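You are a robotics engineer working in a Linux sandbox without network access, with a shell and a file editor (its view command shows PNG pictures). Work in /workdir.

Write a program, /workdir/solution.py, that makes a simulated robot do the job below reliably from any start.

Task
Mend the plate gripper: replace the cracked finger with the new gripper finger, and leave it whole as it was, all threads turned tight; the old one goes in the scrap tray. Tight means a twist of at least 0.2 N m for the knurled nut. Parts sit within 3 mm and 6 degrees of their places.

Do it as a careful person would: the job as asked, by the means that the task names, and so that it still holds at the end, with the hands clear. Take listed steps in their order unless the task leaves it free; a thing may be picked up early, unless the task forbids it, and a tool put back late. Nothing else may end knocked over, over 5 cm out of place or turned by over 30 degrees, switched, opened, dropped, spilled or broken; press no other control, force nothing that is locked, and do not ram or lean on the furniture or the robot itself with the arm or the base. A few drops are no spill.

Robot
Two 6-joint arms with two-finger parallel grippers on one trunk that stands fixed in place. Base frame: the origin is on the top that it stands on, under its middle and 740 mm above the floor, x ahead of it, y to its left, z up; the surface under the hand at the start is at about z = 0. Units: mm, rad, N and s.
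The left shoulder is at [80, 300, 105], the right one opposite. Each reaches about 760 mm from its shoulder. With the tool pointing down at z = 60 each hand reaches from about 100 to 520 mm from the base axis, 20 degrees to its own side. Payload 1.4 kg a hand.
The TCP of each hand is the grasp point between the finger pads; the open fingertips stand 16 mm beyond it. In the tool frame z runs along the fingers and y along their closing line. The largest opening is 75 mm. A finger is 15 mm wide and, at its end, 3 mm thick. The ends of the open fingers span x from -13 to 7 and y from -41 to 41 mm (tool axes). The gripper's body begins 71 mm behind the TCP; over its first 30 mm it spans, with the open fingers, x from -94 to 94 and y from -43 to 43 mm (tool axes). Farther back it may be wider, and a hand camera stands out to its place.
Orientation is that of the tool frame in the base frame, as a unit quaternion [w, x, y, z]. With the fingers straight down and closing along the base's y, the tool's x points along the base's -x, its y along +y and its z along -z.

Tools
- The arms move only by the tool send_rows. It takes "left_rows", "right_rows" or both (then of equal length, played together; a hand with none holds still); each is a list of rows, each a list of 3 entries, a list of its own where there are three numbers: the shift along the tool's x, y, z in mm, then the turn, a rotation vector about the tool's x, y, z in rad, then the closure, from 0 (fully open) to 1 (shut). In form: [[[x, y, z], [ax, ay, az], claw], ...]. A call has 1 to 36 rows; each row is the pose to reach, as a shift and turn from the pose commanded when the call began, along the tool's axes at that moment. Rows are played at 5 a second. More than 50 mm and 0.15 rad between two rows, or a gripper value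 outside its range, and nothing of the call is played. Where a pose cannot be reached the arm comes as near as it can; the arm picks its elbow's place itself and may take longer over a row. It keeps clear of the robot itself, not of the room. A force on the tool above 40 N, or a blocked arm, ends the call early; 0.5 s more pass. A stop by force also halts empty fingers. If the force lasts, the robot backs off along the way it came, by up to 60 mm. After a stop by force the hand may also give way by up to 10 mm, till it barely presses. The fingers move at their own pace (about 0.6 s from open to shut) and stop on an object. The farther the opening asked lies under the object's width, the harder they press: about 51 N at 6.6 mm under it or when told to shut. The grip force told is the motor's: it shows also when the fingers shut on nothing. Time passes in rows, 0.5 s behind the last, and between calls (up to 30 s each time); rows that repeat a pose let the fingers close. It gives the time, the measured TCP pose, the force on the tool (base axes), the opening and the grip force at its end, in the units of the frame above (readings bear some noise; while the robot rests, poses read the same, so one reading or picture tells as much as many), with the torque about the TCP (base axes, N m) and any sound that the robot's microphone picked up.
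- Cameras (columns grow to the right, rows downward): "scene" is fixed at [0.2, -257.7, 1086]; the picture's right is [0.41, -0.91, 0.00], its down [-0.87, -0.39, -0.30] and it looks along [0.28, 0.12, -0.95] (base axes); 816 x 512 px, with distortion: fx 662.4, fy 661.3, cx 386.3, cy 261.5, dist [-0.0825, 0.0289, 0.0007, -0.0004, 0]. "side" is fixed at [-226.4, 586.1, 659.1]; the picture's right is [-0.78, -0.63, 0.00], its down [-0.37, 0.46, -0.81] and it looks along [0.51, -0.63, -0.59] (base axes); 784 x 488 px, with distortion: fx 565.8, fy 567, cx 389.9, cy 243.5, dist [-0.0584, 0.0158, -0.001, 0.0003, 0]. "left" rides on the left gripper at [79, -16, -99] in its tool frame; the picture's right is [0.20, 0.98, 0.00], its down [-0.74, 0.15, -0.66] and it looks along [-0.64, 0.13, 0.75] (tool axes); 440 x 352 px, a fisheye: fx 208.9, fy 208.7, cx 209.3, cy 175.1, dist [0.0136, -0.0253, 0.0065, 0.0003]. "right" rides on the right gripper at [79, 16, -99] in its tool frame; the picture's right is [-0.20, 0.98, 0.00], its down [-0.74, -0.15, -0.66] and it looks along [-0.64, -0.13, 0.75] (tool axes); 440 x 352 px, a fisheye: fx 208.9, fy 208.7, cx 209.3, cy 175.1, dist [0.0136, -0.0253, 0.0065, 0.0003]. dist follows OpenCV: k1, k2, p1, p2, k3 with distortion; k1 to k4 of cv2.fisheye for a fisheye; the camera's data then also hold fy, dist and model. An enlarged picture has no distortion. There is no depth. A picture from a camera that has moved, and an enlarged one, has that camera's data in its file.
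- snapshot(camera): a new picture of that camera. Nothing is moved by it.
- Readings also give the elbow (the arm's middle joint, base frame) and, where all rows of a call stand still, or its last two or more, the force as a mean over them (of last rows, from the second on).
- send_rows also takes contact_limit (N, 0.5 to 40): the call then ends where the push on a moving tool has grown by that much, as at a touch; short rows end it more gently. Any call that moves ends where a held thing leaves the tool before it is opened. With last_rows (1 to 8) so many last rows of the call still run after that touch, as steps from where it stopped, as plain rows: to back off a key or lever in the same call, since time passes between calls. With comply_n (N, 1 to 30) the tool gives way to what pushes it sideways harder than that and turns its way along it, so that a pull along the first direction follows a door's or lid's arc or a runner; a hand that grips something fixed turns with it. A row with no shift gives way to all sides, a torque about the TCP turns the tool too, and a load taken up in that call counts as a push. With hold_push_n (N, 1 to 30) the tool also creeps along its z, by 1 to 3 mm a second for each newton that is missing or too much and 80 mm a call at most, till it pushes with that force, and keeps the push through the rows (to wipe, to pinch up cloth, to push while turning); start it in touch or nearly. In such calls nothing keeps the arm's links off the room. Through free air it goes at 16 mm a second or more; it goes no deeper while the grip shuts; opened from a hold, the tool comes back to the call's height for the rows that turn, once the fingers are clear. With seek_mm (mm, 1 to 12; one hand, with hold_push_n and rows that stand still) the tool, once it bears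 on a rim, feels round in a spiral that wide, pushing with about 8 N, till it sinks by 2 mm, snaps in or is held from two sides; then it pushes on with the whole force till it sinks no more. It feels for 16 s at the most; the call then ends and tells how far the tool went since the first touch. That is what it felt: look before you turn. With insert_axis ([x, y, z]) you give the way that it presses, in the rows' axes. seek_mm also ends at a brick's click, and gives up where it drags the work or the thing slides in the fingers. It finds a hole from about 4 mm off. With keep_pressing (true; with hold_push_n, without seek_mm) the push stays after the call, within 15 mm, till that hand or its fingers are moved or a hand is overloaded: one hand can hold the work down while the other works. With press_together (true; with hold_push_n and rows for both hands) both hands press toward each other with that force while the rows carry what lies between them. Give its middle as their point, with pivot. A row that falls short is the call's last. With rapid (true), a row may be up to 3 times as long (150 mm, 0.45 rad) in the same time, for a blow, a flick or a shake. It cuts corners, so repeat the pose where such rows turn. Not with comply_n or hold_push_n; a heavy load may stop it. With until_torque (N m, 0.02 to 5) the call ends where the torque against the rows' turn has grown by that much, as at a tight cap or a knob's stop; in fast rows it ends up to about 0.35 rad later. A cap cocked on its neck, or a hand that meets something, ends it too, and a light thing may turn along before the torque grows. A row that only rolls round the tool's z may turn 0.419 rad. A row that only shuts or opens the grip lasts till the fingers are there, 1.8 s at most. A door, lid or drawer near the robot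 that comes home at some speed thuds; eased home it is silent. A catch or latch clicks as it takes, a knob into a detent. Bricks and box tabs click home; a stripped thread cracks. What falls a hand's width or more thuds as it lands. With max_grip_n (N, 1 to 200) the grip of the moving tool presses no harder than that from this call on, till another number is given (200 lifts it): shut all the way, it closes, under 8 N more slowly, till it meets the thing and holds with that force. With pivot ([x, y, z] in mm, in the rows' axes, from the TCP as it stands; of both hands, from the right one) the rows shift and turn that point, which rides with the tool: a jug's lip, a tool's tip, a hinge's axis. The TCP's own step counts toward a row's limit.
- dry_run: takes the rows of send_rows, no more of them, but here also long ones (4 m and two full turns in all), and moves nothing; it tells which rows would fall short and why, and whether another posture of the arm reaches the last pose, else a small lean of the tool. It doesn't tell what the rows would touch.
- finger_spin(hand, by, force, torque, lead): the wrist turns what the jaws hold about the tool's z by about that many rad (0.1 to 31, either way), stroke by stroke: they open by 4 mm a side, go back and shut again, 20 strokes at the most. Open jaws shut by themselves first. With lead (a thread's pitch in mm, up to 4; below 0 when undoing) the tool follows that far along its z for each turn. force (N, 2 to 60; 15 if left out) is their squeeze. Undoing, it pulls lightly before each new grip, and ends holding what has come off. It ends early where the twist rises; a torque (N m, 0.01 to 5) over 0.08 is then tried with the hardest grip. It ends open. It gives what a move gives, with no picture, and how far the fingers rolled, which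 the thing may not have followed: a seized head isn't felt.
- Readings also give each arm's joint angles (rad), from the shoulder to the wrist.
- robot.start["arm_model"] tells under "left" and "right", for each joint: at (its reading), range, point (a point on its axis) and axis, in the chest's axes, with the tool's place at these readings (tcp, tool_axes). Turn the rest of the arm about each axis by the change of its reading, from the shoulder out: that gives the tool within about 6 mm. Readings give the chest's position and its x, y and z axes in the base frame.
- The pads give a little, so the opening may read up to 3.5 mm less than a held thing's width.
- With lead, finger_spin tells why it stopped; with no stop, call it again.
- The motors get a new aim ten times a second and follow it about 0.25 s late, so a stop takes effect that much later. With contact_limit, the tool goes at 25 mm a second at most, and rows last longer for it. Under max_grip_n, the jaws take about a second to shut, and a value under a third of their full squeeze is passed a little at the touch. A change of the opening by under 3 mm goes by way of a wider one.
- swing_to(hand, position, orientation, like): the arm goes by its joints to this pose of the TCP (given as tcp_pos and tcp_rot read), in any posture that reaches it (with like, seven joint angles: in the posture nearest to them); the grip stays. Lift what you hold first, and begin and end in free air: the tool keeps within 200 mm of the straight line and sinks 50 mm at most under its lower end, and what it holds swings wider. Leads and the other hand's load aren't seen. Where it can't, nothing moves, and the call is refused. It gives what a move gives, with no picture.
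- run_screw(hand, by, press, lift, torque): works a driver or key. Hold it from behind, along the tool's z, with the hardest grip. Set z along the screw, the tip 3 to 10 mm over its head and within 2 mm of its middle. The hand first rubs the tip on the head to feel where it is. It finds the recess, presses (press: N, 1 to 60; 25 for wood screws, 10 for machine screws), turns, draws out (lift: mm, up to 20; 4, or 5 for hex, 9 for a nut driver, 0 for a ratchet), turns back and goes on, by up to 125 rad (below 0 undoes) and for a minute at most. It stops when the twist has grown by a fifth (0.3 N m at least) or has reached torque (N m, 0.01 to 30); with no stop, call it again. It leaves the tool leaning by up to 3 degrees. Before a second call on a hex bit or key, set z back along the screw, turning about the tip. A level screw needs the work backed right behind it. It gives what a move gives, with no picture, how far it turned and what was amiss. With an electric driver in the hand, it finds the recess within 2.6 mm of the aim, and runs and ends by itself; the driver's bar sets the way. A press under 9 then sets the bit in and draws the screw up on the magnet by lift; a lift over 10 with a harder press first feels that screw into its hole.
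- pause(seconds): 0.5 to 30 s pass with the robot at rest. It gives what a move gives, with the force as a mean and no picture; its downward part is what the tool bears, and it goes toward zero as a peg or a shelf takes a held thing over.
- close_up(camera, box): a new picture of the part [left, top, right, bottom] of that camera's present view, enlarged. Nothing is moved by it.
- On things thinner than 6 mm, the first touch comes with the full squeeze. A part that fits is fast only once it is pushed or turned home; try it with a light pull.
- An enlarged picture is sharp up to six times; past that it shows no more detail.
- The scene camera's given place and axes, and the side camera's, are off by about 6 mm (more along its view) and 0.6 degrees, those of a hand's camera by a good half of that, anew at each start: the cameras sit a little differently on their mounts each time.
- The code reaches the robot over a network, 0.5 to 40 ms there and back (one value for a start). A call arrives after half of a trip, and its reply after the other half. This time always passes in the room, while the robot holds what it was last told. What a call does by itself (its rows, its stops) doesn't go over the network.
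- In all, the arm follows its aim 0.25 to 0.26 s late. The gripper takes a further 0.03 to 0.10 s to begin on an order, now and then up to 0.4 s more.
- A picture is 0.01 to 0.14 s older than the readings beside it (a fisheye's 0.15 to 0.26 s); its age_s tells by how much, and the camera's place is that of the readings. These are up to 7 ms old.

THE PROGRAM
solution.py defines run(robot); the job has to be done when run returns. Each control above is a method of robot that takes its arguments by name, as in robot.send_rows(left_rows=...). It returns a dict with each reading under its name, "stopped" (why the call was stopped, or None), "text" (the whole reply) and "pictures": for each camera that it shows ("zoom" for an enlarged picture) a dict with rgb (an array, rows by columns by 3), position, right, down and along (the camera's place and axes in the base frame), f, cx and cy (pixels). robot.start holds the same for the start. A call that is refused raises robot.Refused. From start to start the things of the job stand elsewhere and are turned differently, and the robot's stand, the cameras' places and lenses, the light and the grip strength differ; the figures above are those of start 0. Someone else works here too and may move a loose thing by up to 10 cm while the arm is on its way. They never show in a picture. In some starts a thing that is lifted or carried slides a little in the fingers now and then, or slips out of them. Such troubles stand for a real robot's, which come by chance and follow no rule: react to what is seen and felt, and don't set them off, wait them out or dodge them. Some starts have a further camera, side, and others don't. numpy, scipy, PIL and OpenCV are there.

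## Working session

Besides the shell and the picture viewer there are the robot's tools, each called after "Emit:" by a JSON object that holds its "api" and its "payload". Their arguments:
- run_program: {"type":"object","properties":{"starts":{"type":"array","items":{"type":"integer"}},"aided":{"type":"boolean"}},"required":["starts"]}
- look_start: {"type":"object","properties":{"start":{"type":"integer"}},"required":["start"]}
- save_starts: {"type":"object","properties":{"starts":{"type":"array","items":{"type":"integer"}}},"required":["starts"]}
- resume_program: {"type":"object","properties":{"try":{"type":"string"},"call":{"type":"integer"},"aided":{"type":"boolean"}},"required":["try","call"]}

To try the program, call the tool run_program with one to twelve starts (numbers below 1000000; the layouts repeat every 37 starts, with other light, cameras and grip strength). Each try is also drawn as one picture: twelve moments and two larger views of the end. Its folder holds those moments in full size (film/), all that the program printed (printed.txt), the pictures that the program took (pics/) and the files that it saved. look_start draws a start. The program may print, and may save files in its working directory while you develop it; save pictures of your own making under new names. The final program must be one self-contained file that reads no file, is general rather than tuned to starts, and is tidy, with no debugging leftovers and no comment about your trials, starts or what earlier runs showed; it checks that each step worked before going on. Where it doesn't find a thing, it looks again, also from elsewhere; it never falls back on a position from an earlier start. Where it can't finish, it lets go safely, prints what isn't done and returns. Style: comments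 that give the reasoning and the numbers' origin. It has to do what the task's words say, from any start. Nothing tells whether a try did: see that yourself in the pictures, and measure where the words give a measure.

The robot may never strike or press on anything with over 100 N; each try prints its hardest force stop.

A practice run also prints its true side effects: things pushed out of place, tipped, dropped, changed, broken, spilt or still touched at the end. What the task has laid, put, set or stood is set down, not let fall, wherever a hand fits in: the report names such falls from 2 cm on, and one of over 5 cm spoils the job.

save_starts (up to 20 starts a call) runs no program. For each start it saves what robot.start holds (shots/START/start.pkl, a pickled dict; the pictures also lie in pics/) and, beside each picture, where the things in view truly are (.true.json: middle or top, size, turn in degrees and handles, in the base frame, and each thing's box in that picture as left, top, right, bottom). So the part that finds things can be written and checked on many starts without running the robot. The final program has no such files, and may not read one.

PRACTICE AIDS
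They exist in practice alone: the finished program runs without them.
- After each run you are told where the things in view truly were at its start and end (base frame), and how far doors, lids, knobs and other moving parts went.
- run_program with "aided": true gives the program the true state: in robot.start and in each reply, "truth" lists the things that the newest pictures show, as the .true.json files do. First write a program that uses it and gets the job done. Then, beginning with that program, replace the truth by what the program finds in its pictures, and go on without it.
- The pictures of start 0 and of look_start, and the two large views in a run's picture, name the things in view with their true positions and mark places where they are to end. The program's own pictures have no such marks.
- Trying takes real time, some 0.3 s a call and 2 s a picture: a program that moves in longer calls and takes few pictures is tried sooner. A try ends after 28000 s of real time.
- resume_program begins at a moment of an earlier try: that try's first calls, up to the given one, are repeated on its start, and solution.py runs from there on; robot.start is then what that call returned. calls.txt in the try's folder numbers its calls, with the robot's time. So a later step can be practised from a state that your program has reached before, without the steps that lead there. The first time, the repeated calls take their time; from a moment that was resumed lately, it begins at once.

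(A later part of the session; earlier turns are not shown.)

Emit:
{"api": "run_program", "payload": {"starts": [1058,1059,1060,1062,1063,1064,1065,1066,1068,1069,1070,1071]}}

```text
start 1058: the program ran to its end; ended at 715 s after 444 calls; force stops 0; side effects: none; picture: runs/061_start1058/film.png
truly, at the start (base frame, mm): gripper finger middle [207.0, 8.0, 42.0], turned 90.0 degrees; finger clamp middle [257.0, 8.0, 52.0], turned -90.0 degrees; gripper finger middle [275.0, -216.0, 23.0], turned -90.0 degrees; finger clamp middle [257.0, -108.0, 52.0], turned -90.0 degrees; knurled nut middle [268.0, 8.0, 65.0], turned -90.0 degrees; knurled nut middle [268.0, -108.0, 65.0], turned -90.0 degrees; cracked finger middle [207.0, -108.0, 42.0], turned -90.0 degrees; scrap top [242.0, 148.0, 4.0], turned -76.0 degrees; leaflet middle [528.0, -241.0, 133.0], turned -102.0 degrees; spares rest middle [276.0, -216.0, 9.0], turned -90.0 degrees; scrap tray middle [242.0, 148.0, 15.0], turned -76.0 degrees
truly, at the end (base frame, mm): gripper finger middle [207.0, 8.0, 42.0], turned 90.0 degrees; finger clamp middle [257.0, 8.0, 52.0], turned -90.0 degrees; gripper finger middle [206.0, -109.0, 42.0], turned -88.0 degrees; finger clamp middle [257.0, -108.0, 52.0], turned -87.0 degrees; knurled nut middle [268.0, 8.0, 65.0], turned -112.0 degrees; knurled nut middle [268.0, -108.0, 65.0], turned 70.0 degrees; cracked finger middle [241.0, 147.0, 10.0], turned -75.0 degrees; scrap top [243.0, 141.0, 4.0], turned -76.0 degrees; spares rest middle [276.0, -216.0, 9.0], turned -90.0 degrees; scrap tray middle [243.0, 141.0, 15.0], turned -76.0 degrees
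The plate gripper is mended.

start 1059: the program ran to its end; ended at 712 s after 452 calls; force stops 0; side effects: none; picture: runs/061_start1059/film.png
truly, at the start (base frame, mm): gripper finger middle [207.0, 58.0, 42.0], turned 90.0 degrees; finger clamp middle [257.0, 58.0, 52.0], turned -90.0 degrees; gripper finger middle [211.0, -188.0, 23.0], turned -119.0 degrees; finger clamp middle [257.0, -58.0, 52.0], turned -90.0 degrees; knurled nut middle [268.0, 58.0, 65.0], turned -90.0 degrees; knurled nut middle [268.0, -58.0, 65.0], turned -90.0 degrees; cracked finger middle [207.0, -58.0, 42.0], turned -90.0 degrees; scrap top [336.0, 231.0, 4.0], turned -57.0 degrees; scrap tray middle [336.0, 231.0, 15.0], turned -57.0 degrees; leaflet middle [543.0, -344.0, 133.0], turned -98.0 degrees; spares rest middle [212.0, -189.0, 9.0], turned -119.0 degrees
truly, at the end (base frame, mm): gripper finger middle [207.0, 58.0, 42.0], turned 90.0 degrees; finger clamp middle [257.0, 58.0, 52.0], turned -90.0 degrees; gripper finger middle [207.0, -58.0, 42.0], turned -90.0 degrees; finger clamp middle [257.0, -58.0, 52.0], turned -89.0 degrees; knurled nut middle [268.0, 58.0, 65.0], turned -111.0 degrees; knurled nut middle [268.0, -58.0, 65.0], turned 73.0 degrees; cracked finger middle [333.0, 236.0, 10.0], turned -57.0 degrees; scrap top [332.0, 237.0, 4.0], turned -57.0 degrees; spares rest middle [212.0, -189.0, 9.0], turned -119.0 degrees; scrap tray middle [332.0, 237.0, 15.0], turned -57.0 degrees
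The plate gripper is mended.

start 1060: the program ran to its end; ended at 736 s after 456 calls; force stops 0; side effects: none; picture: runs/061_start1060/film.png
truly, at the start (base frame, mm): gripper finger middle [207.0, 58.0, 42.0], turned 90.0 degrees; finger clamp middle [257.0, 58.0, 52.0], turned -90.0 degrees; gripper finger middle [199.0, -123.0, 23.0], turned -91.0 degrees; finger clamp middle [257.0, -58.0, 52.0], turned -90.0 degrees; knurled nut middle [268.0, 58.0, 65.0], turned -90.0 degrees; knurled nut middle [268.0, -58.0, 65.0], turned -90.0 degrees; cracked finger middle [207.0, -58.0, 42.0], turned -90.0 degrees; scrap top [289.0, 208.0, 4.0], turned -113.0 degrees; leaflet middle [433.0, -341.0, 133.0], turned -94.0 degrees; scrap tray middle [289.0, 208.0, 15.0], turned -113.0 degrees; spares rest middle [201.0, -123.0, 9.0], turned -91.0 degrees
truly, at the end (base frame, mm): gripper finger middle [207.0, 58.0, 42.0], turned 90.0 degrees; finger clamp middle [257.0, 58.0, 52.0], turned -90.0 degrees; gripper finger middle [206.0, -59.0, 42.0], turned -89.0 degrees; finger clamp middle [257.0, -58.0, 52.0], turned -92.0 degrees; knurled nut middle [268.0, 58.0, 65.0], turned -111.0 degrees; knurled nut middle [268.0, -58.0, 65.0], turned 86.0 degrees; cracked finger middle [286.0, 205.0, 10.0], turned -112.0 degrees; scrap top [286.0, 201.0, 4.0], turned -113.0 degrees; leaflet middle [433.0, -341.0, 133.0], turned -94.0 degrees; scrap tray middle [286.0, 201.0, 15.0], turned -113.0 degrees; spares rest middle [201.0, -123.0, 9.0], turned -91.0 degrees
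The plate gripper is mended.

start 1062: the program ran to its end; ended at 691 s after 444 calls; force stops 0; side effects: none; picture: runs/061_start1062/film.png
truly, at the start (base frame, mm): gripper finger middle [257.0, 8.0, 42.0], turned 90.0 degrees; finger clamp middle [307.0, 8.0, 52.0], turned -90.0 degrees; gripper finger middle [278.0, -243.0, 23.0], turned -73.0 degrees; finger clamp middle [307.0, -108.0, 52.0], turned -90.0 degrees; knurled nut middle [318.0, 8.0, 65.0], turned -90.0 degrees; knurled nut middle [318.0, -108.0, 65.0], turned -90.0 degrees; cracked finger middle [257.0, -108.0, 42.0], turned -90.0 degrees; scrap top [286.0, 169.0, 4.0], turned -96.0 degrees; leaflet middle [541.0, -309.0, 133.0], turned -105.0 degrees; spares rest middle [280.0, -242.0, 9.0], turned -73.0 degrees; scrap tray middle [286.0, 169.0, 15.0], turned -96.0 degrees
truly, at the end (base frame, mm): gripper finger middle [257.0, 8.0, 42.0], turned 90.0 degrees; finger clamp middle [307.0, 8.0, 52.0], turned -90.0 degrees; gripper finger middle [256.0, -108.0, 42.0], turned -90.0 degrees; finger clamp middle [307.0, -108.0, 52.0], turned -90.0 degrees; knurled nut middle [318.0, 8.0, 65.0], turned -111.0 degrees; knurled nut middle [318.0, -108.0, 65.0], turned 73.0 degrees; cracked finger middle [283.0, 171.0, 10.0], turned -95.0 degrees; scrap top [286.0, 169.0, 4.0], turned -96.0 degrees; spares rest middle [280.0, -242.0, 9.0], turned -73.0 degrees; scrap tray middle [286.0, 169.0, 15.0], turned -96.0 degrees
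The plate gripper is mended.

start 1063: the program ran to its end; ended at 719 s after 446 calls; force stops 0; side effects: none; picture: runs/061_start1063/film.png
truly, at the start (base frame, mm): gripper finger middle [257.0, 108.0, 42.0], turned 90.0 degrees; finger clamp middle [307.0, 108.0, 52.0], turned -90.0 degrees; gripper finger middle [358.0, -111.0, 23.0], turned -129.0 degrees; finger clamp middle [307.0, -8.0, 52.0], turned -90.0 degrees; knurled nut middle [318.0, 108.0, 65.0], turned -90.0 degrees; knurled nut middle [318.0, -8.0, 65.0], turned -90.0 degrees; cracked finger middle [257.0, -8.0, 42.0], turned -90.0 degrees; scrap top [402.0, 222.0, 4.0], turned -106.0 degrees; scrap tray middle [402.0, 222.0, 15.0], turned -106.0 degrees; leaflet middle [613.0, -271.0, 133.0], turned -95.0 degrees; spares rest middle [359.0, -112.0, 9.0], turned -129.0 degrees
truly, at the end (base frame, mm): gripper finger middle [257.0, 108.0, 42.0], turned 90.0 degrees; finger clamp middle [307.0, 108.0, 52.0], turned -90.0 degrees; gripper finger middle [256.0, -8.0, 42.0], turned -90.0 degrees; finger clamp middle [307.0, -8.0, 52.0], turned -89.0 degrees; knurled nut middle [318.0, 108.0, 65.0], turned -112.0 degrees; knurled nut middle [318.0, -8.0, 65.0], turned -4.0 degrees; cracked finger middle [400.0, 222.0, 10.0], turned -105.0 degrees; scrap top [399.0, 216.0, 4.0], turned -104.0 degrees
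The plate gripper is mended.

start 1064: the program ran to its end; ended at 777 s after 489 calls; force stops 0; side effects: none; picture: runs/061_start1064/film.png
truly, at the start (base frame, mm): gripper finger middle [157.0, 158.0, 42.0], turned 90.0 degrees; finger clamp middle [207.0, 158.0, 52.0], turned -90.0 degrees; gripper finger middle [167.0, -82.0, 23.0], turned -120.0 degrees; finger clamp middle [207.0, 42.0, 52.0], turned -90.0 degrees; knurled nut middle [218.0, 158.0, 65.0], turned -90.0 degrees; knurled nut middle [218.0, 42.0, 65.0], turned -90.0 degrees; cracked finger middle [157.0, 42.0, 42.0], turned -90.0 degrees; scrap top [262.0, 303.0, 4.0], turned -94.0 degrees; scrap tray middle [262.0, 303.0, 15.0], turned -94.0 degrees; leaflet middle [453.0, -179.0, 133.0], turned -100.0 degrees; spares rest middle [169.0, -83.0, 9.0], turned -120.0 degrees
truly, at the end (base frame, mm): gripper finger middle [157.0, 158.0, 42.0], turned 90.0 degrees; finger clamp middle [207.0, 158.0, 52.0], turned -90.0 degrees; gripper finger middle [156.0, 41.0, 42.0], turned -89.0 degrees; finger clamp middle [207.0, 42.0, 52.0], turned -90.0 degrees; knurled nut middle [218.0, 158.0, 65.0], turned -111.0 degrees; knurled nut middle [218.0, 42.0, 65.0], turned 75.0 degrees; cracked finger middle [258.0, 299.0, 10.0], turned -94.0 degrees; scrap top [262.0, 295.0, 4.0], turned -94.0 degrees; scrap tray middle [262.0, 295.0, 15.0], turned -94.0 degrees
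The plate gripper is mended.

start 1065: the program ran to its end; ended at 738 s after 473 calls; force stops 0; side effects: none; picture: runs/061_start1065/film.png
truly, at the start (base frame, mm): gripper finger middle [257.0, 8.0, 42.0], turned 90.0 degrees; finger clamp middle [307.0, 8.0, 52.0], turned -90.0 degrees; gripper finger middle [223.0, -211.0, 23.0], turned -114.0 degrees; finger clamp middle [307.0, -108.0, 52.0], turned -90.0 degrees; knurled nut middle [318.0, 8.0, 65.0], turned -90.0 degrees; knurled nut middle [318.0, -108.0, 65.0], turned -90.0 degrees; cracked finger middle [257.0, -108.0, 42.0], turned -90.0 degrees; scrap top [285.0, 187.0, 4.0], turned -95.0 degrees; leaflet middle [553.0, -371.0, 133.0], turned -97.0 degrees; scrap tray middle [285.0, 187.0, 15.0], turned -95.0 degrees; spares rest middle [225.0, -212.0, 9.0], turned -114.0 degrees
truly, at the end (base frame, mm): gripper finger middle [257.0, 8.0, 42.0], turned 90.0 degrees; finger clamp middle [307.0, 8.0, 52.0], turned -90.0 degrees; gripper finger middle [256.0, -107.0, 42.0], turned -91.0 degrees; finger clamp middle [307.0, -108.0, 52.0], turned -91.0 degrees; knurled nut middle [318.0, 8.0, 65.0], turned -111.0 degrees; knurled nut middle [318.0, -108.0, 65.0], turned 65.0 degrees; cracked finger middle [277.0, 185.0, 10.0], turned -95.0 degrees; scrap top [285.0, 179.0, 4.0], turned -95.0 degrees; spares rest middle [225.0, -212.0, 9.0], turned -114.0 degrees; scrap tray middle [285.0, 179.0, 15.0], turned -95.0 degrees
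The plate gripper is mended.

start 1066: the program ran to its end; ended at 723 s after 450 calls; force stops 0; side effects: none; picture: runs/061_start1066/film.png
truly, at the start (base frame, mm): gripper finger middle [257.0, 58.0, 42.0], turned 90.0 degrees; finger clamp middle [307.0, 58.0, 52.0], turned -90.0 degrees; gripper finger middle [203.0, -166.0, 23.0], turned -80.0 degrees; finger clamp middle [307.0, -58.0, 52.0], turned -90.0 degrees; knurled nut middle [318.0, 58.0, 65.0], turned -90.0 degrees; knurled nut middle [318.0, -58.0, 65.0], turned -90.0 degrees; cracked finger middle [257.0, -58.0, 42.0], turned -90.0 degrees; scrap top [422.0, 186.0, 4.0], turned -71.0 degrees; leaflet middle [512.0, -319.0, 133.0], turned -95.0 degrees; scrap tray middle [422.0, 186.0, 15.0], turned -71.0 degrees; spares rest middle [205.0, -165.0, 9.0], turned -80.0 degrees
truly, at the end (base frame, mm): gripper finger middle [257.0, 58.0, 42.0], turned 90.0 degrees; finger clamp middle [307.0, 58.0, 52.0], turned -90.0 degrees; gripper finger middle [256.0, -58.0, 42.0], turned -90.0 degrees; finger clamp middle [307.0, -58.0, 52.0], turned -89.0 degrees; knurled nut middle [318.0, 58.0, 65.0], turned -111.0 degrees; knurled nut middle [318.0, -58.0, 65.0], turned -129.0 degrees; cracked finger middle [422.0, 191.0, 10.0], turned -71.0 degrees; scrap top [419.0, 193.0, 4.0], turned -72.0 degrees; spares rest middle [205.0, -165.0, 9.0], turned -80.0 degrees
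The plate gripper is mended.

start 1068: the program ran to its end; ended at 699 s after 436 calls; force stops 0; side effects: none; picture: runs/061_start1068/film.png
truly, at the start (base frame, mm): gripper finger middle [257.0, 58.0, 42.0], turned 90.0 degrees; finger clamp middle [307.0, 58.0, 52.0], turned -90.0 degrees; gripper finger middle [268.0, -183.0, 23.0], turned -54.0 degrees; finger clamp middle [307.0, -58.0, 52.0], turned -90.0 degrees; knurled nut middle [318.0, 58.0, 65.0], turned -90.0 degrees; knurled nut middle [318.0, -58.0, 65.0], turned -90.0 degrees; cracked finger middle [257.0, -58.0, 42.0], turned -90.0 degrees; scrap top [243.0, 206.0, 4.0], turned -108.0 degrees; scrap tray middle [243.0, 206.0, 15.0], turned -108.0 degrees; spares rest middle [270.0, -182.0, 9.0], turned -54.0 degrees; leaflet middle [610.0, -180.0, 133.0], turned -97.0 degrees
truly, at the end (base frame, mm): gripper finger middle [257.0, 58.0, 42.0], turned 90.0 degrees; finger clamp middle [307.0, 58.0, 52.0], turned -90.0 degrees; gripper finger middle [256.0, -58.0, 42.0], turned -90.0 degrees; finger clamp middle [307.0, -58.0, 52.0], turned -90.0 degrees; knurled nut middle [318.0, 58.0, 65.0], turned -112.0 degrees; knurled nut middle [318.0, -58.0, 65.0], turned -140.0 degrees; cracked finger middle [239.0, 204.0, 10.0], turned -108.0 degrees; scrap top [240.0, 198.0, 4.0], turned -108.0 degrees; scrap tray middle [240.0, 198.0, 15.0], turned -108.0 degrees; spares rest middle [270.0, -182.0, 9.0], turned -54.0 degrees
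The plate gripper is mended.

start 1069: the program ran to its end; ended at 801 s after 489 calls; force stops 0; side effects: none; picture: runs/061_start1069/film.png
truly, at the start (base frame, mm): gripper finger middle [257.0, 58.0, 42.0], turned 90.0 degrees; finger clamp middle [307.0, 58.0, 52.0], turned -90.0 degrees; gripper finger middle [287.0, -182.0, 23.0], turned -105.0 degrees; finger clamp middle [307.0, -58.0, 52.0], turned -90.0 degrees; knurled nut middle [318.0, 58.0, 65.0], turned -90.0 degrees; knurled nut middle [318.0, -58.0, 65.0], turned -90.0 degrees; cracked finger middle [257.0, -58.0, 42.0], turned -90.0 degrees; scrap top [267.0, 235.0, 4.0], turned -71.0 degrees; leaflet middle [560.0, -338.0, 133.0], turned -71.0 degrees; scrap tray middle [267.0, 235.0, 15.0], turned -71.0 degrees; spares rest middle [288.0, -182.0, 9.0], turned -105.0 degrees
truly, at the end (base frame, mm): gripper finger middle [257.0, 58.0, 42.0], turned 90.0 degrees; finger clamp middle [307.0, 58.0, 52.0], turned -90.0 degrees; gripper finger middle [256.0, -58.0, 42.0], turned -90.0 degrees; finger clamp middle [307.0, -58.0, 52.0], turned -90.0 degrees; knurled nut middle [318.0, 58.0, 65.0], turned -111.0 degrees; knurled nut middle [318.0, -58.0, 65.0], turned 133.0 degrees; cracked finger middle [261.0, 239.0, 10.0], turned -71.0 degrees; scrap top [264.0, 242.0, 4.0], turned -71.0 degrees; scrap tray middle [264.0, 242.0, 15.0], turned -71.0 degrees; spares rest middle [288.0, -182.0, 9.0], turned -105.0 degrees
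The plate gripper is mended.

start 1070: the program ran to its end; ended at 736 s after 452 calls; force stops 0; side effects: none; picture: runs/061_start1070/film.png
truly, at the start (base frame, mm): gripper finger middle [207.0, 58.0, 42.0], turned 90.0 degrees; finger clamp middle [257.0, 58.0, 52.0], turned -90.0 degrees; gripper finger middle [186.0, -193.0, 23.0], turned -69.0 degrees; finger clamp middle [257.0, -58.0, 52.0], turned -90.0 degrees; knurled nut middle [268.0, 58.0, 65.0], turned -90.0 degrees; knurled nut middle [268.0, -58.0, 65.0], turned -90.0 degrees; cracked finger middle [207.0, -58.0, 42.0], turned -90.0 degrees; scrap top [281.0, 214.0, 4.0], turned -102.0 degrees; leaflet middle [454.0, -328.0, 133.0], turned -101.0 degrees; scrap tray middle [281.0, 214.0, 15.0], turned -102.0 degrees; spares rest middle [187.0, -193.0, 9.0], turned -69.0 degrees
truly, at the end (base frame, mm): gripper finger middle [207.0, 58.0, 42.0], turned 90.0 degrees; finger clamp middle [257.0, 58.0, 52.0], turned -90.0 degrees; gripper finger middle [206.0, -58.0, 42.0], turned -90.0 degrees; finger clamp middle [257.0, -58.0, 52.0], turned -90.0 degrees; knurled nut middle [268.0, 58.0, 65.0], turned -110.0 degrees; knurled nut middle [268.0, -58.0, 65.0], turned 70.0 degrees; cracked finger middle [274.0, 215.0, 10.0], turned -101.0 degrees; scrap top [279.0, 207.0, 4.0], turned -102.0 degrees; spares rest middle [187.0, -193.0, 9.0], turned -69.0 degrees; scrap tray middle [279.0, 207.0, 15.0], turned -102.0 degrees; leaflet middle [454.0, -328.0, 133.0], turned -101.0 degrees
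The plate gripper is mended.

start 1071: the program ran to its end; ended at 758 s after 456 calls; force stops 0; side effects: none; picture: runs/061_start1071/film.png
truly, at the start (base frame, mm): gripper finger middle [207.0, 108.0, 42.0], turned 90.0 degrees; finger clamp middle [257.0, 108.0, 52.0], turned -90.0 degrees; gripper finger middle [206.0, -119.0, 23.0], turned -123.0 degrees; finger clamp middle [257.0, -8.0, 52.0], turned -90.0 degrees; knurled nut middle [268.0, 108.0, 65.0], turned -90.0 degrees; knurled nut middle [268.0, -8.0, 65.0], turned -90.0 degrees; cracked finger middle [207.0, -8.0, 42.0], turned -90.0 degrees; scrap top [361.0, 268.0, 4.0], turned -61.0 degrees; scrap tray middle [361.0, 268.0, 15.0], turned -61.0 degrees; spares rest middle [207.0, -120.0, 9.0], turned -123.0 degrees; leaflet middle [509.0, -106.0, 133.0], turned -111.0 degrees
truly, at the end (base frame, mm): gripper finger middle [207.0, 108.0, 42.0], turned 90.0 degrees; finger clamp middle [257.0, 108.0, 52.0], turned -90.0 degrees; gripper finger middle [206.0, -9.0, 42.0], turned -89.0 degrees; finger clamp middle [257.0, -8.0, 52.0], turned -88.0 degrees; knurled nut middle [268.0, 108.0, 65.0], turned -112.0 degrees; knurled nut middle [268.0, -8.0, 65.0], turned 7.0 degrees; cracked finger middle [357.0, 274.0, 10.0], turned -61.0 degrees; scrap top [357.0, 275.0, 4.0], turned -61.0 degrees; scrap tray middle [357.0, 275.0, 15.0], turned -61.0 degrees; spares rest middle [207.0, -120.0, 9.0], turned -123.0 degrees
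The plate gripper is mended.
```

```bash
cd /workdir; for d in runs/061_*; do echo "$d: $(grep -n swing_to $d/calls.txt | awk -F: '$1>4{printf "%s ",$1}') | $(cat $d/printed.txt | tr '\n' ' ')"; done; ls runs/061_start1064; head -5 runs/061_start1064/calls.txt | cut -c1-250
```

```text
runs/061_start1058:  | The plate gripper is mended. 
runs/061_start1059:  | The plate gripper is mended. 
runs/061_start1060:  | The plate gripper is mended. 
runs/061_start1062:  | The plate gripper is mended. 
runs/061_start1063:  | The plate gripper is mended. 
runs/061_start1064:  | The plate gripper is mended. 
runs/061_start1065:  | The plate gripper is mended. 
runs/061_start1066:  | The plate gripper is mended. 
runs/061_start1068:  | The plate gripper is mended. 
runs/061_start1069: 103 132  | The plate gripper is mended. 
runs/061_start1070:  | The plate gripper is mended. 
runs/061_start1071:  | The plate gripper is mended. 
calls.txt
film
film.png
pics
printed.txt
solution.py
1 0.9 s swing_to
2 2.0 s send_rows
3 2.8 s swing_to
4 4.7 s send_rows
5 4.8 s snapshot
```

View /workdir/runs/061_start1064/film.png

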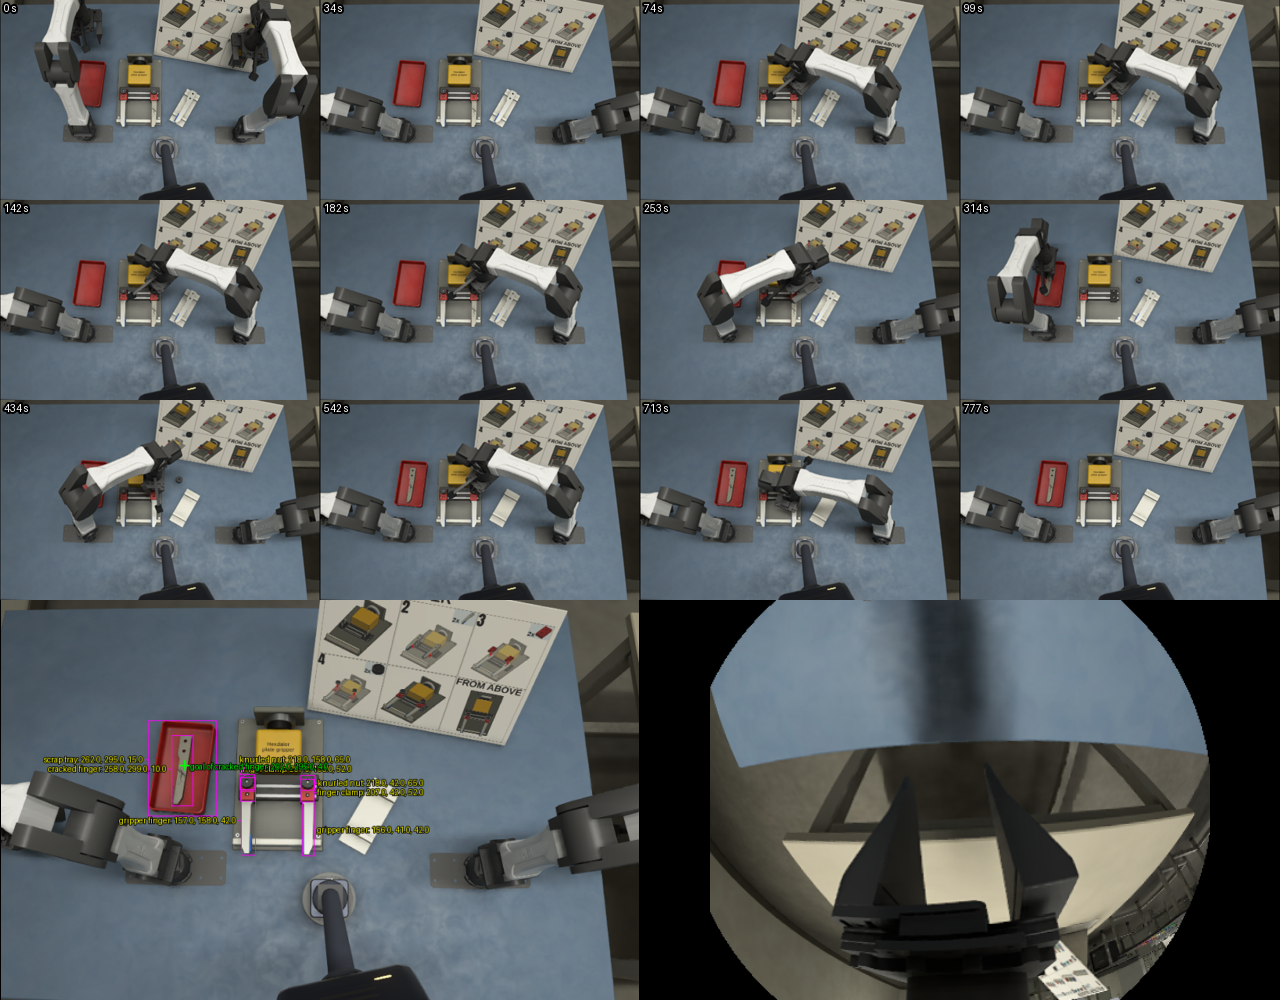

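View /workdir/runs/061_start1069/film.png

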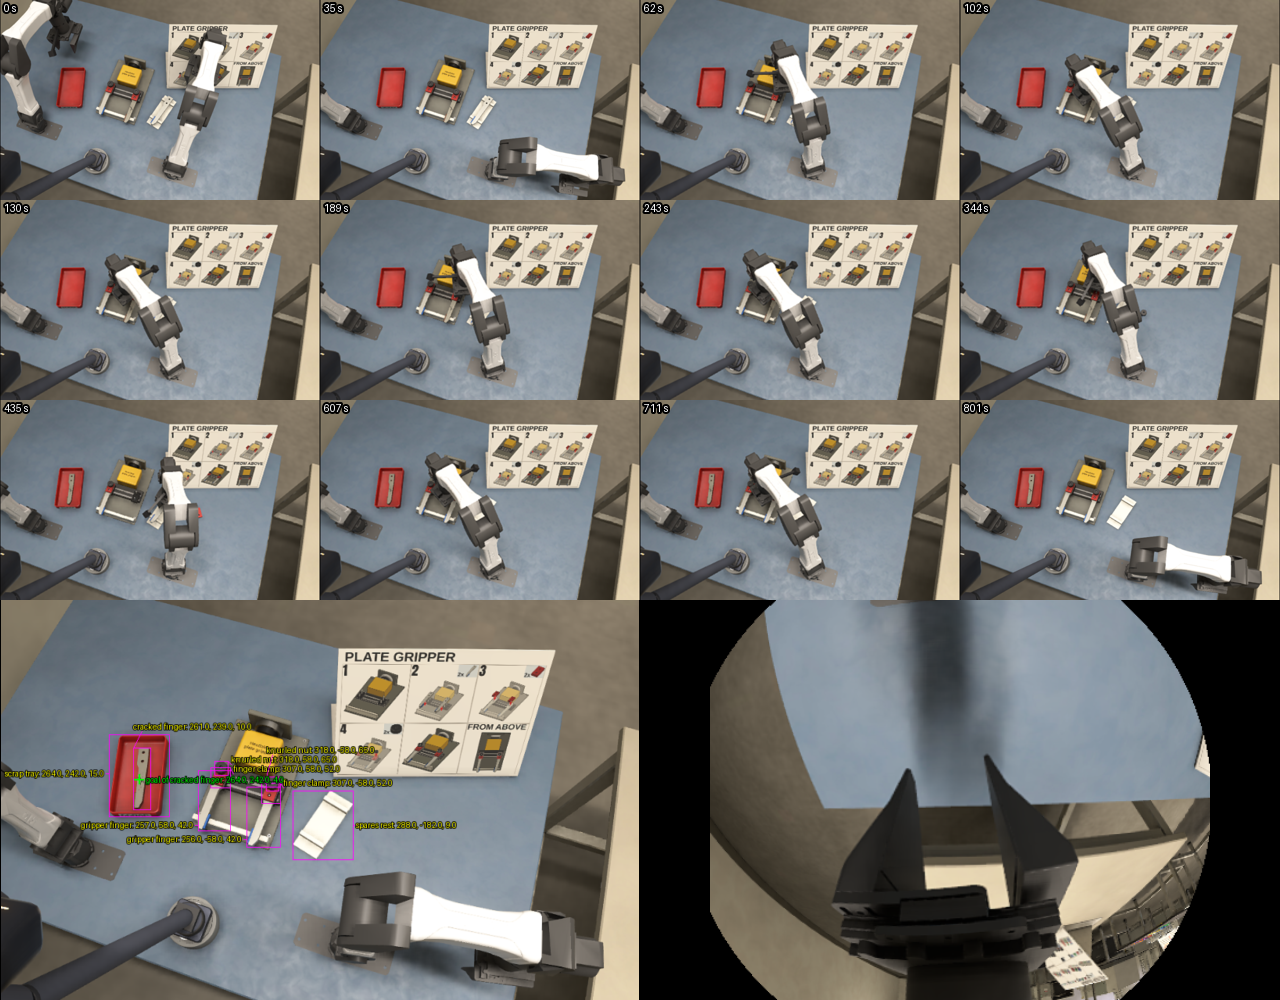

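```bash
cd /workdir && sed -n 88,175p runs/061_start1069/calls.txt | awk '{printf "%s:%s:%s  ",$1,$2,substr($4,1,6)}'; echo; ls runs/061_start1069/pics | grep png | sed -n 1,70p | tr '\n' ' '; echo; cat src/h_nut.py
```

```text
88:178.1:send_r  89:183.0:send_r  90:183.8:send_r  91:185.1:send_r  92:188.7:send_r  93:189.8:send_r  94:191.1:send_r  95:196.1:send_r  96:196.8:send_r  97:198.1:send_r  98:201.7:send_r  99:202.8:send_r  100:204.1:send_r  101:205.2:send_r  102:210.5:send_r  103:211.3:swing_  104:212.0:send_r  105:213.5:send_r  106:215.0:send_r  107:222.9:send_r  108:227.7:send_r  109:227.7:close_  110:227.9:close_  111:228.1:close_  112:228.2:close_  113:230.7:send_r  114:238.5:send_r  115:243.2:send_r  116:244.2:pause  117:244.3:snapsh  118:252.3:send_r  119:253.4:send_r  120:254.4:pause  121:254.4:snapsh  122:255.6:pause  123:255.6:close_  124:255.7:snapsh  125:257.1:send_r  126:258.6:send_r  127:259.6:pause  128:259.6:snapsh  129:261.1:send_r  130:262.2:send_r  131:267.4:send_r  132:268.1:swing_  133:268.8:send_r  134:270.2:send_r  135:271.7:send_r  136:279.6:send_r  137:284.3:send_r  138:284.3:close_  139:284.5:close_  140:284.7:close_  141:284.9:close_  142:287.1:send_r  143:294.9:send_r  144:299.7:send_r  145:300.7:pause  146:300.7:snapsh  147:308.7:send_r  148:309.8:send_r  149:310.9:pause  150:310.9:snapsh  151:312.0:pause  152:312.1:close_  153:312.1:snapsh  154:313.5:send_r  155:315.0:send_r  156:316.0:pause  157:316.1:snapsh  158:317.7:send_r  159:318.8:send_r  160:320.0:send_r  161:321.0:pause  162:321.0:close_  163:321.0:snapsh  164:326.4:send_r  165:327.4:pause  166:327.4:close_  167:329.5:send_r  168:330.2:send_r  169:331.5:send_r  170:333.1:send_r  171:334.1:pause  172:334.1:close_  173:335.8:send_r  174:340.2:send_r  175:341.2:pause  
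000_left.png 000_right.png 000_scene.png 000_side.png 006_scene.png 007_zoom.png 008_scene.png 009_zoom.png 013_scene.png 014_zoom.png 015_scene.png 016_zoom.png 017_zoom.png 018_scene.png 019_zoom.png 023_right.png 028_right.png 033_right.png 035_zoom.png 036_right.png 041_right.png 074_right.png 105_right.png 133_zoom.png 134_zoom.png 135_zoom.png 136_zoom.png 142_right.png 146_right.png 148_zoom.png 149_right.png 154_right.png 165_zoom.png 166_zoom.png 167_zoom.png 168_zoom.png 174_right.png 179_right.png 181_zoom.png 182_right.png 186_right.png 191_zoom.png 192_right.png 196_zoom.png 202_zoom.png 206_zoom.png 207_right.png 214_zoom.png 215_right.png 218_zoom.png 219_right.png 225_zoom.png 226_right.png 229_zoom.png 232_left.png 236_zoom.png 237_left.png 240_zoom.png 241_left.png 252_zoom.png 253_left.png 256_zoom.png 257_left.png 260_zoom.png 261_left.png 268_zoom.png 269_left.png 274_zoom.png 275_right.png 282_zoom.png 


# ---------------------------------------------------------------- turning a nut

PITCH = 1.0      # of the thread
THREAD = 6.2     # how far above its seat the nut comes free
FIRMNESS = 0.65  # once it is seated, its twist grows by up to that many N m a rad


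class Spanner:
    """A hand at work on a nut. It turns it in strokes about the stud, between the yaws low and high.
    The TCP lies off the wrist's axis, so all joints take part, and the camera keeps them centred."""

    def __init__(self, handler, nut):
        self.handler, self.nut, self.seat = handler, nut, handler.seat(nut)
        self.width = nut.width(downward((0, 0, NUT_GRIP)))
        self.opening = self.width + JAW_ROOM
        self.friction = 0.0  # the twist that the joints alone show in a stroke
        arms = sorted(handler.arms, key=lambda arm: arm.distance(self.seat[:3, 3]))
        strokes = [(arm,) + self.widest_stroke(arm) for arm in arms]
        self.arm, self.low, self.high = max(strokes, key=lambda stroke: round(stroke[2] - stroke[1]))
        if self.high - self.low < 0.8:
            raise Trouble("no hand can turn the %s" % nut.name)
        self.strokes = int(2 * np.pi * (THREAD + 3) / PITCH / (self.high - self.low - 0.15))  # three turns to spare

    def at(self, yaw, above=0.0):
        """The tool's pose on the nut, or so far above that."""
        return self.seat @ downward((0, 0, NUT_GRIP + self.nut.unscrewed + above), yaw)

    def widest_stroke(self, arm):
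        runs, bearing = [[]], arm.bearing(self.seat[:3, 3])
        lean = 0.035 * np.r_[0, 0, 0, np.sin(bearing), -np.cos(bearing), 0]  # so much does no harm, and adds reach
        for yaw in bearing - heading(self.seat) + np.arange(-2, 2, 0.1):
            tools = [moved(self.seat @ downward((0, 0, NUT_GRIP + height), yaw), lean) for height in (0, 12)]
            if all(self.handler.clear(arm, tool, self.opening, self.nut) for tool in tools):
                runs[-1].append(yaw)
            else:
                runs.append([])
        run = max(runs, key=len) or [0]
        return run[0], run[-1]

    def yaw(self):
        middle = (self.low + self.high) / 2
        return middle + wrapped(heading(inv(self.seat) @ self.arm.tool()) - np.pi - middle)

    def approach(self, *yaws):
        """Looks from above at each of the yaws, as the arm's errors differ there, and goes down at the last."""
        self.handler.use(self.arm)
        self.arm.grip(self.opening)
        for yaw in yaws:
            self.handler.travel(self.arm, self.at(yaw, HOVER - 5))
            self.handler.expect(self.arm)
        self.handler.expect(self.arm, self.nut)
        for above in (HOVER - 8, 0):  # first straight above it, so that no jaw comes down on its top
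            self.arm.go(self.at(yaws[-1], above), 40)
        self.handler.look(self.arm)

    def swing(self, end, above=0.0, pace=0.125):
        """Turns the hand to a yaw, by pace a row; gives how far it came."""
        start = self.yaw()
        yaws = np.linspace(start, end, int(abs(end - start) / pace) + 2)[1:]
        self.arm.follow(self.arm.through([self.at(yaw, above) for yaw in yaws]), rapid=pace > ROW[1])
        return self.yaw() - start

    def check_grip(self):
        if abs(self.arm.opening - self.width) > PAD_GIVE:  # the jaws have missed the nut or slipped off it
            self.leave()
            raise Lost()

    def close(self):
        self.arm.grip(0)
        self.check_grip()

    def turn_nut(self, end, above, pace=0.125):
        turned = self.swing(end, above, pace)
        self.nut.turned += turned
        self.nut.unscrewed = np.clip(self.nut.unscrewed + PITCH * turned / (2 * np.pi), 0, THREAD)
        self.nut.T = raised(self.seat, self.nut.unscrewed)
        self.check_grip()

    def open(self):
        self.arm.relax()
        self.arm.grip(self.opening)

    def return_to(self, yaw, count):
        """Lets go and swings back for the next stroke, higher, since a fast hand strays and the clamp
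        is close below. Every fourth time the camera checks the centring."""
        self.open()
        self.swing(yaw, 6, pace=0.3)
        if count % 4 == 3:
            self.handler.look(self.arm)
        self.arm.go(self.at(yaw), 40)

    def leave(self):
        self.open()
        self.arm.go(self.at(self.yaw(), HOVER))

    def undo(self):
        """Turns the nut off its thread, and ends holding it above the stud."""
        arm, nut = self.arm, self.nut
        self.approach(self.high, self.low)
        for count in range(self.strokes):
            self.close()
            before = arm.height()
            grip = downward((0, 0, before - NUT_SEAT - nut.unscrewed), self.low)

            def rises(yaw, pull):
                """Aimed that much too high, the hand pulls lightly. On its thread the nut gives by under 1.5 mm."""
                self.turn_nut(yaw, pull, pace=0.2)
                return arm.height() - before > 0.7 * pull

            # Once it is free it may jam if it is turned on, so near the thread's end it is tried first.
            if nut.unscrewed > THREAD - 0.6 and rises(self.low, 9) or rises(self.high, 4) and rises(self.high, 9):
                nut.T, nut.unscrewed = arm.tool() @ inv(grip), THREAD
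                return self.handler.take(arm, nut, grip)
            self.return_to(self.low, count)
        raise Trouble("the nut doesn't come off")

    def feel(self, yaw, above=0.0):
        """Turns the nut on to a yaw; gives the twist with which it then resists."""
        self.turn_nut(yaw, above)
        return self.friction - self.arm.torque

    def tighten(self, twist, most):
        """One stroke of at most so many rad, till the nut resists with that twist; gives the twist that it came to.
        The twist is read at rest, between steps too short to pass 0.6 N m, where the jaws slip off."""
        # The open hand turns a little first, so that the joints' friction shows as it will in the stroke.
        self.swing(self.high - 0.15)
        self.friction, end = self.arm.torque, max(self.yaw() - most, self.low)
        self.close()
        felt = twist
        for _ in range(15):
            slack = 2 * np.pi * max(self.nut.unscrewed / PITCH - 1, 0)  # it can't seat before the last turn
            give = 0.1 * max(felt, 0)  # of the wrist
            goal = self.yaw() - slack - 0.06 - (twist - felt) / FIRMNESS
            felt = self.feel(max(goal, end) - give, -4 if slack else 0)  # pressing lightly, so that the thread takes
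            if felt >= twist or goal <= end:
                break
        return felt

    def do_up(self, twist):
        """Turns the nut on till it resists with that twist, and does so again at a new grip."""
        self.approach(self.low, self.high)
        felt = 0.0
        for count in range(self.strokes + 2):
            before, felt = felt, self.tighten(twist, np.inf)
            if min(before, felt) >= twist:
                return True
            self.return_to(self.high, count)
        return False
```

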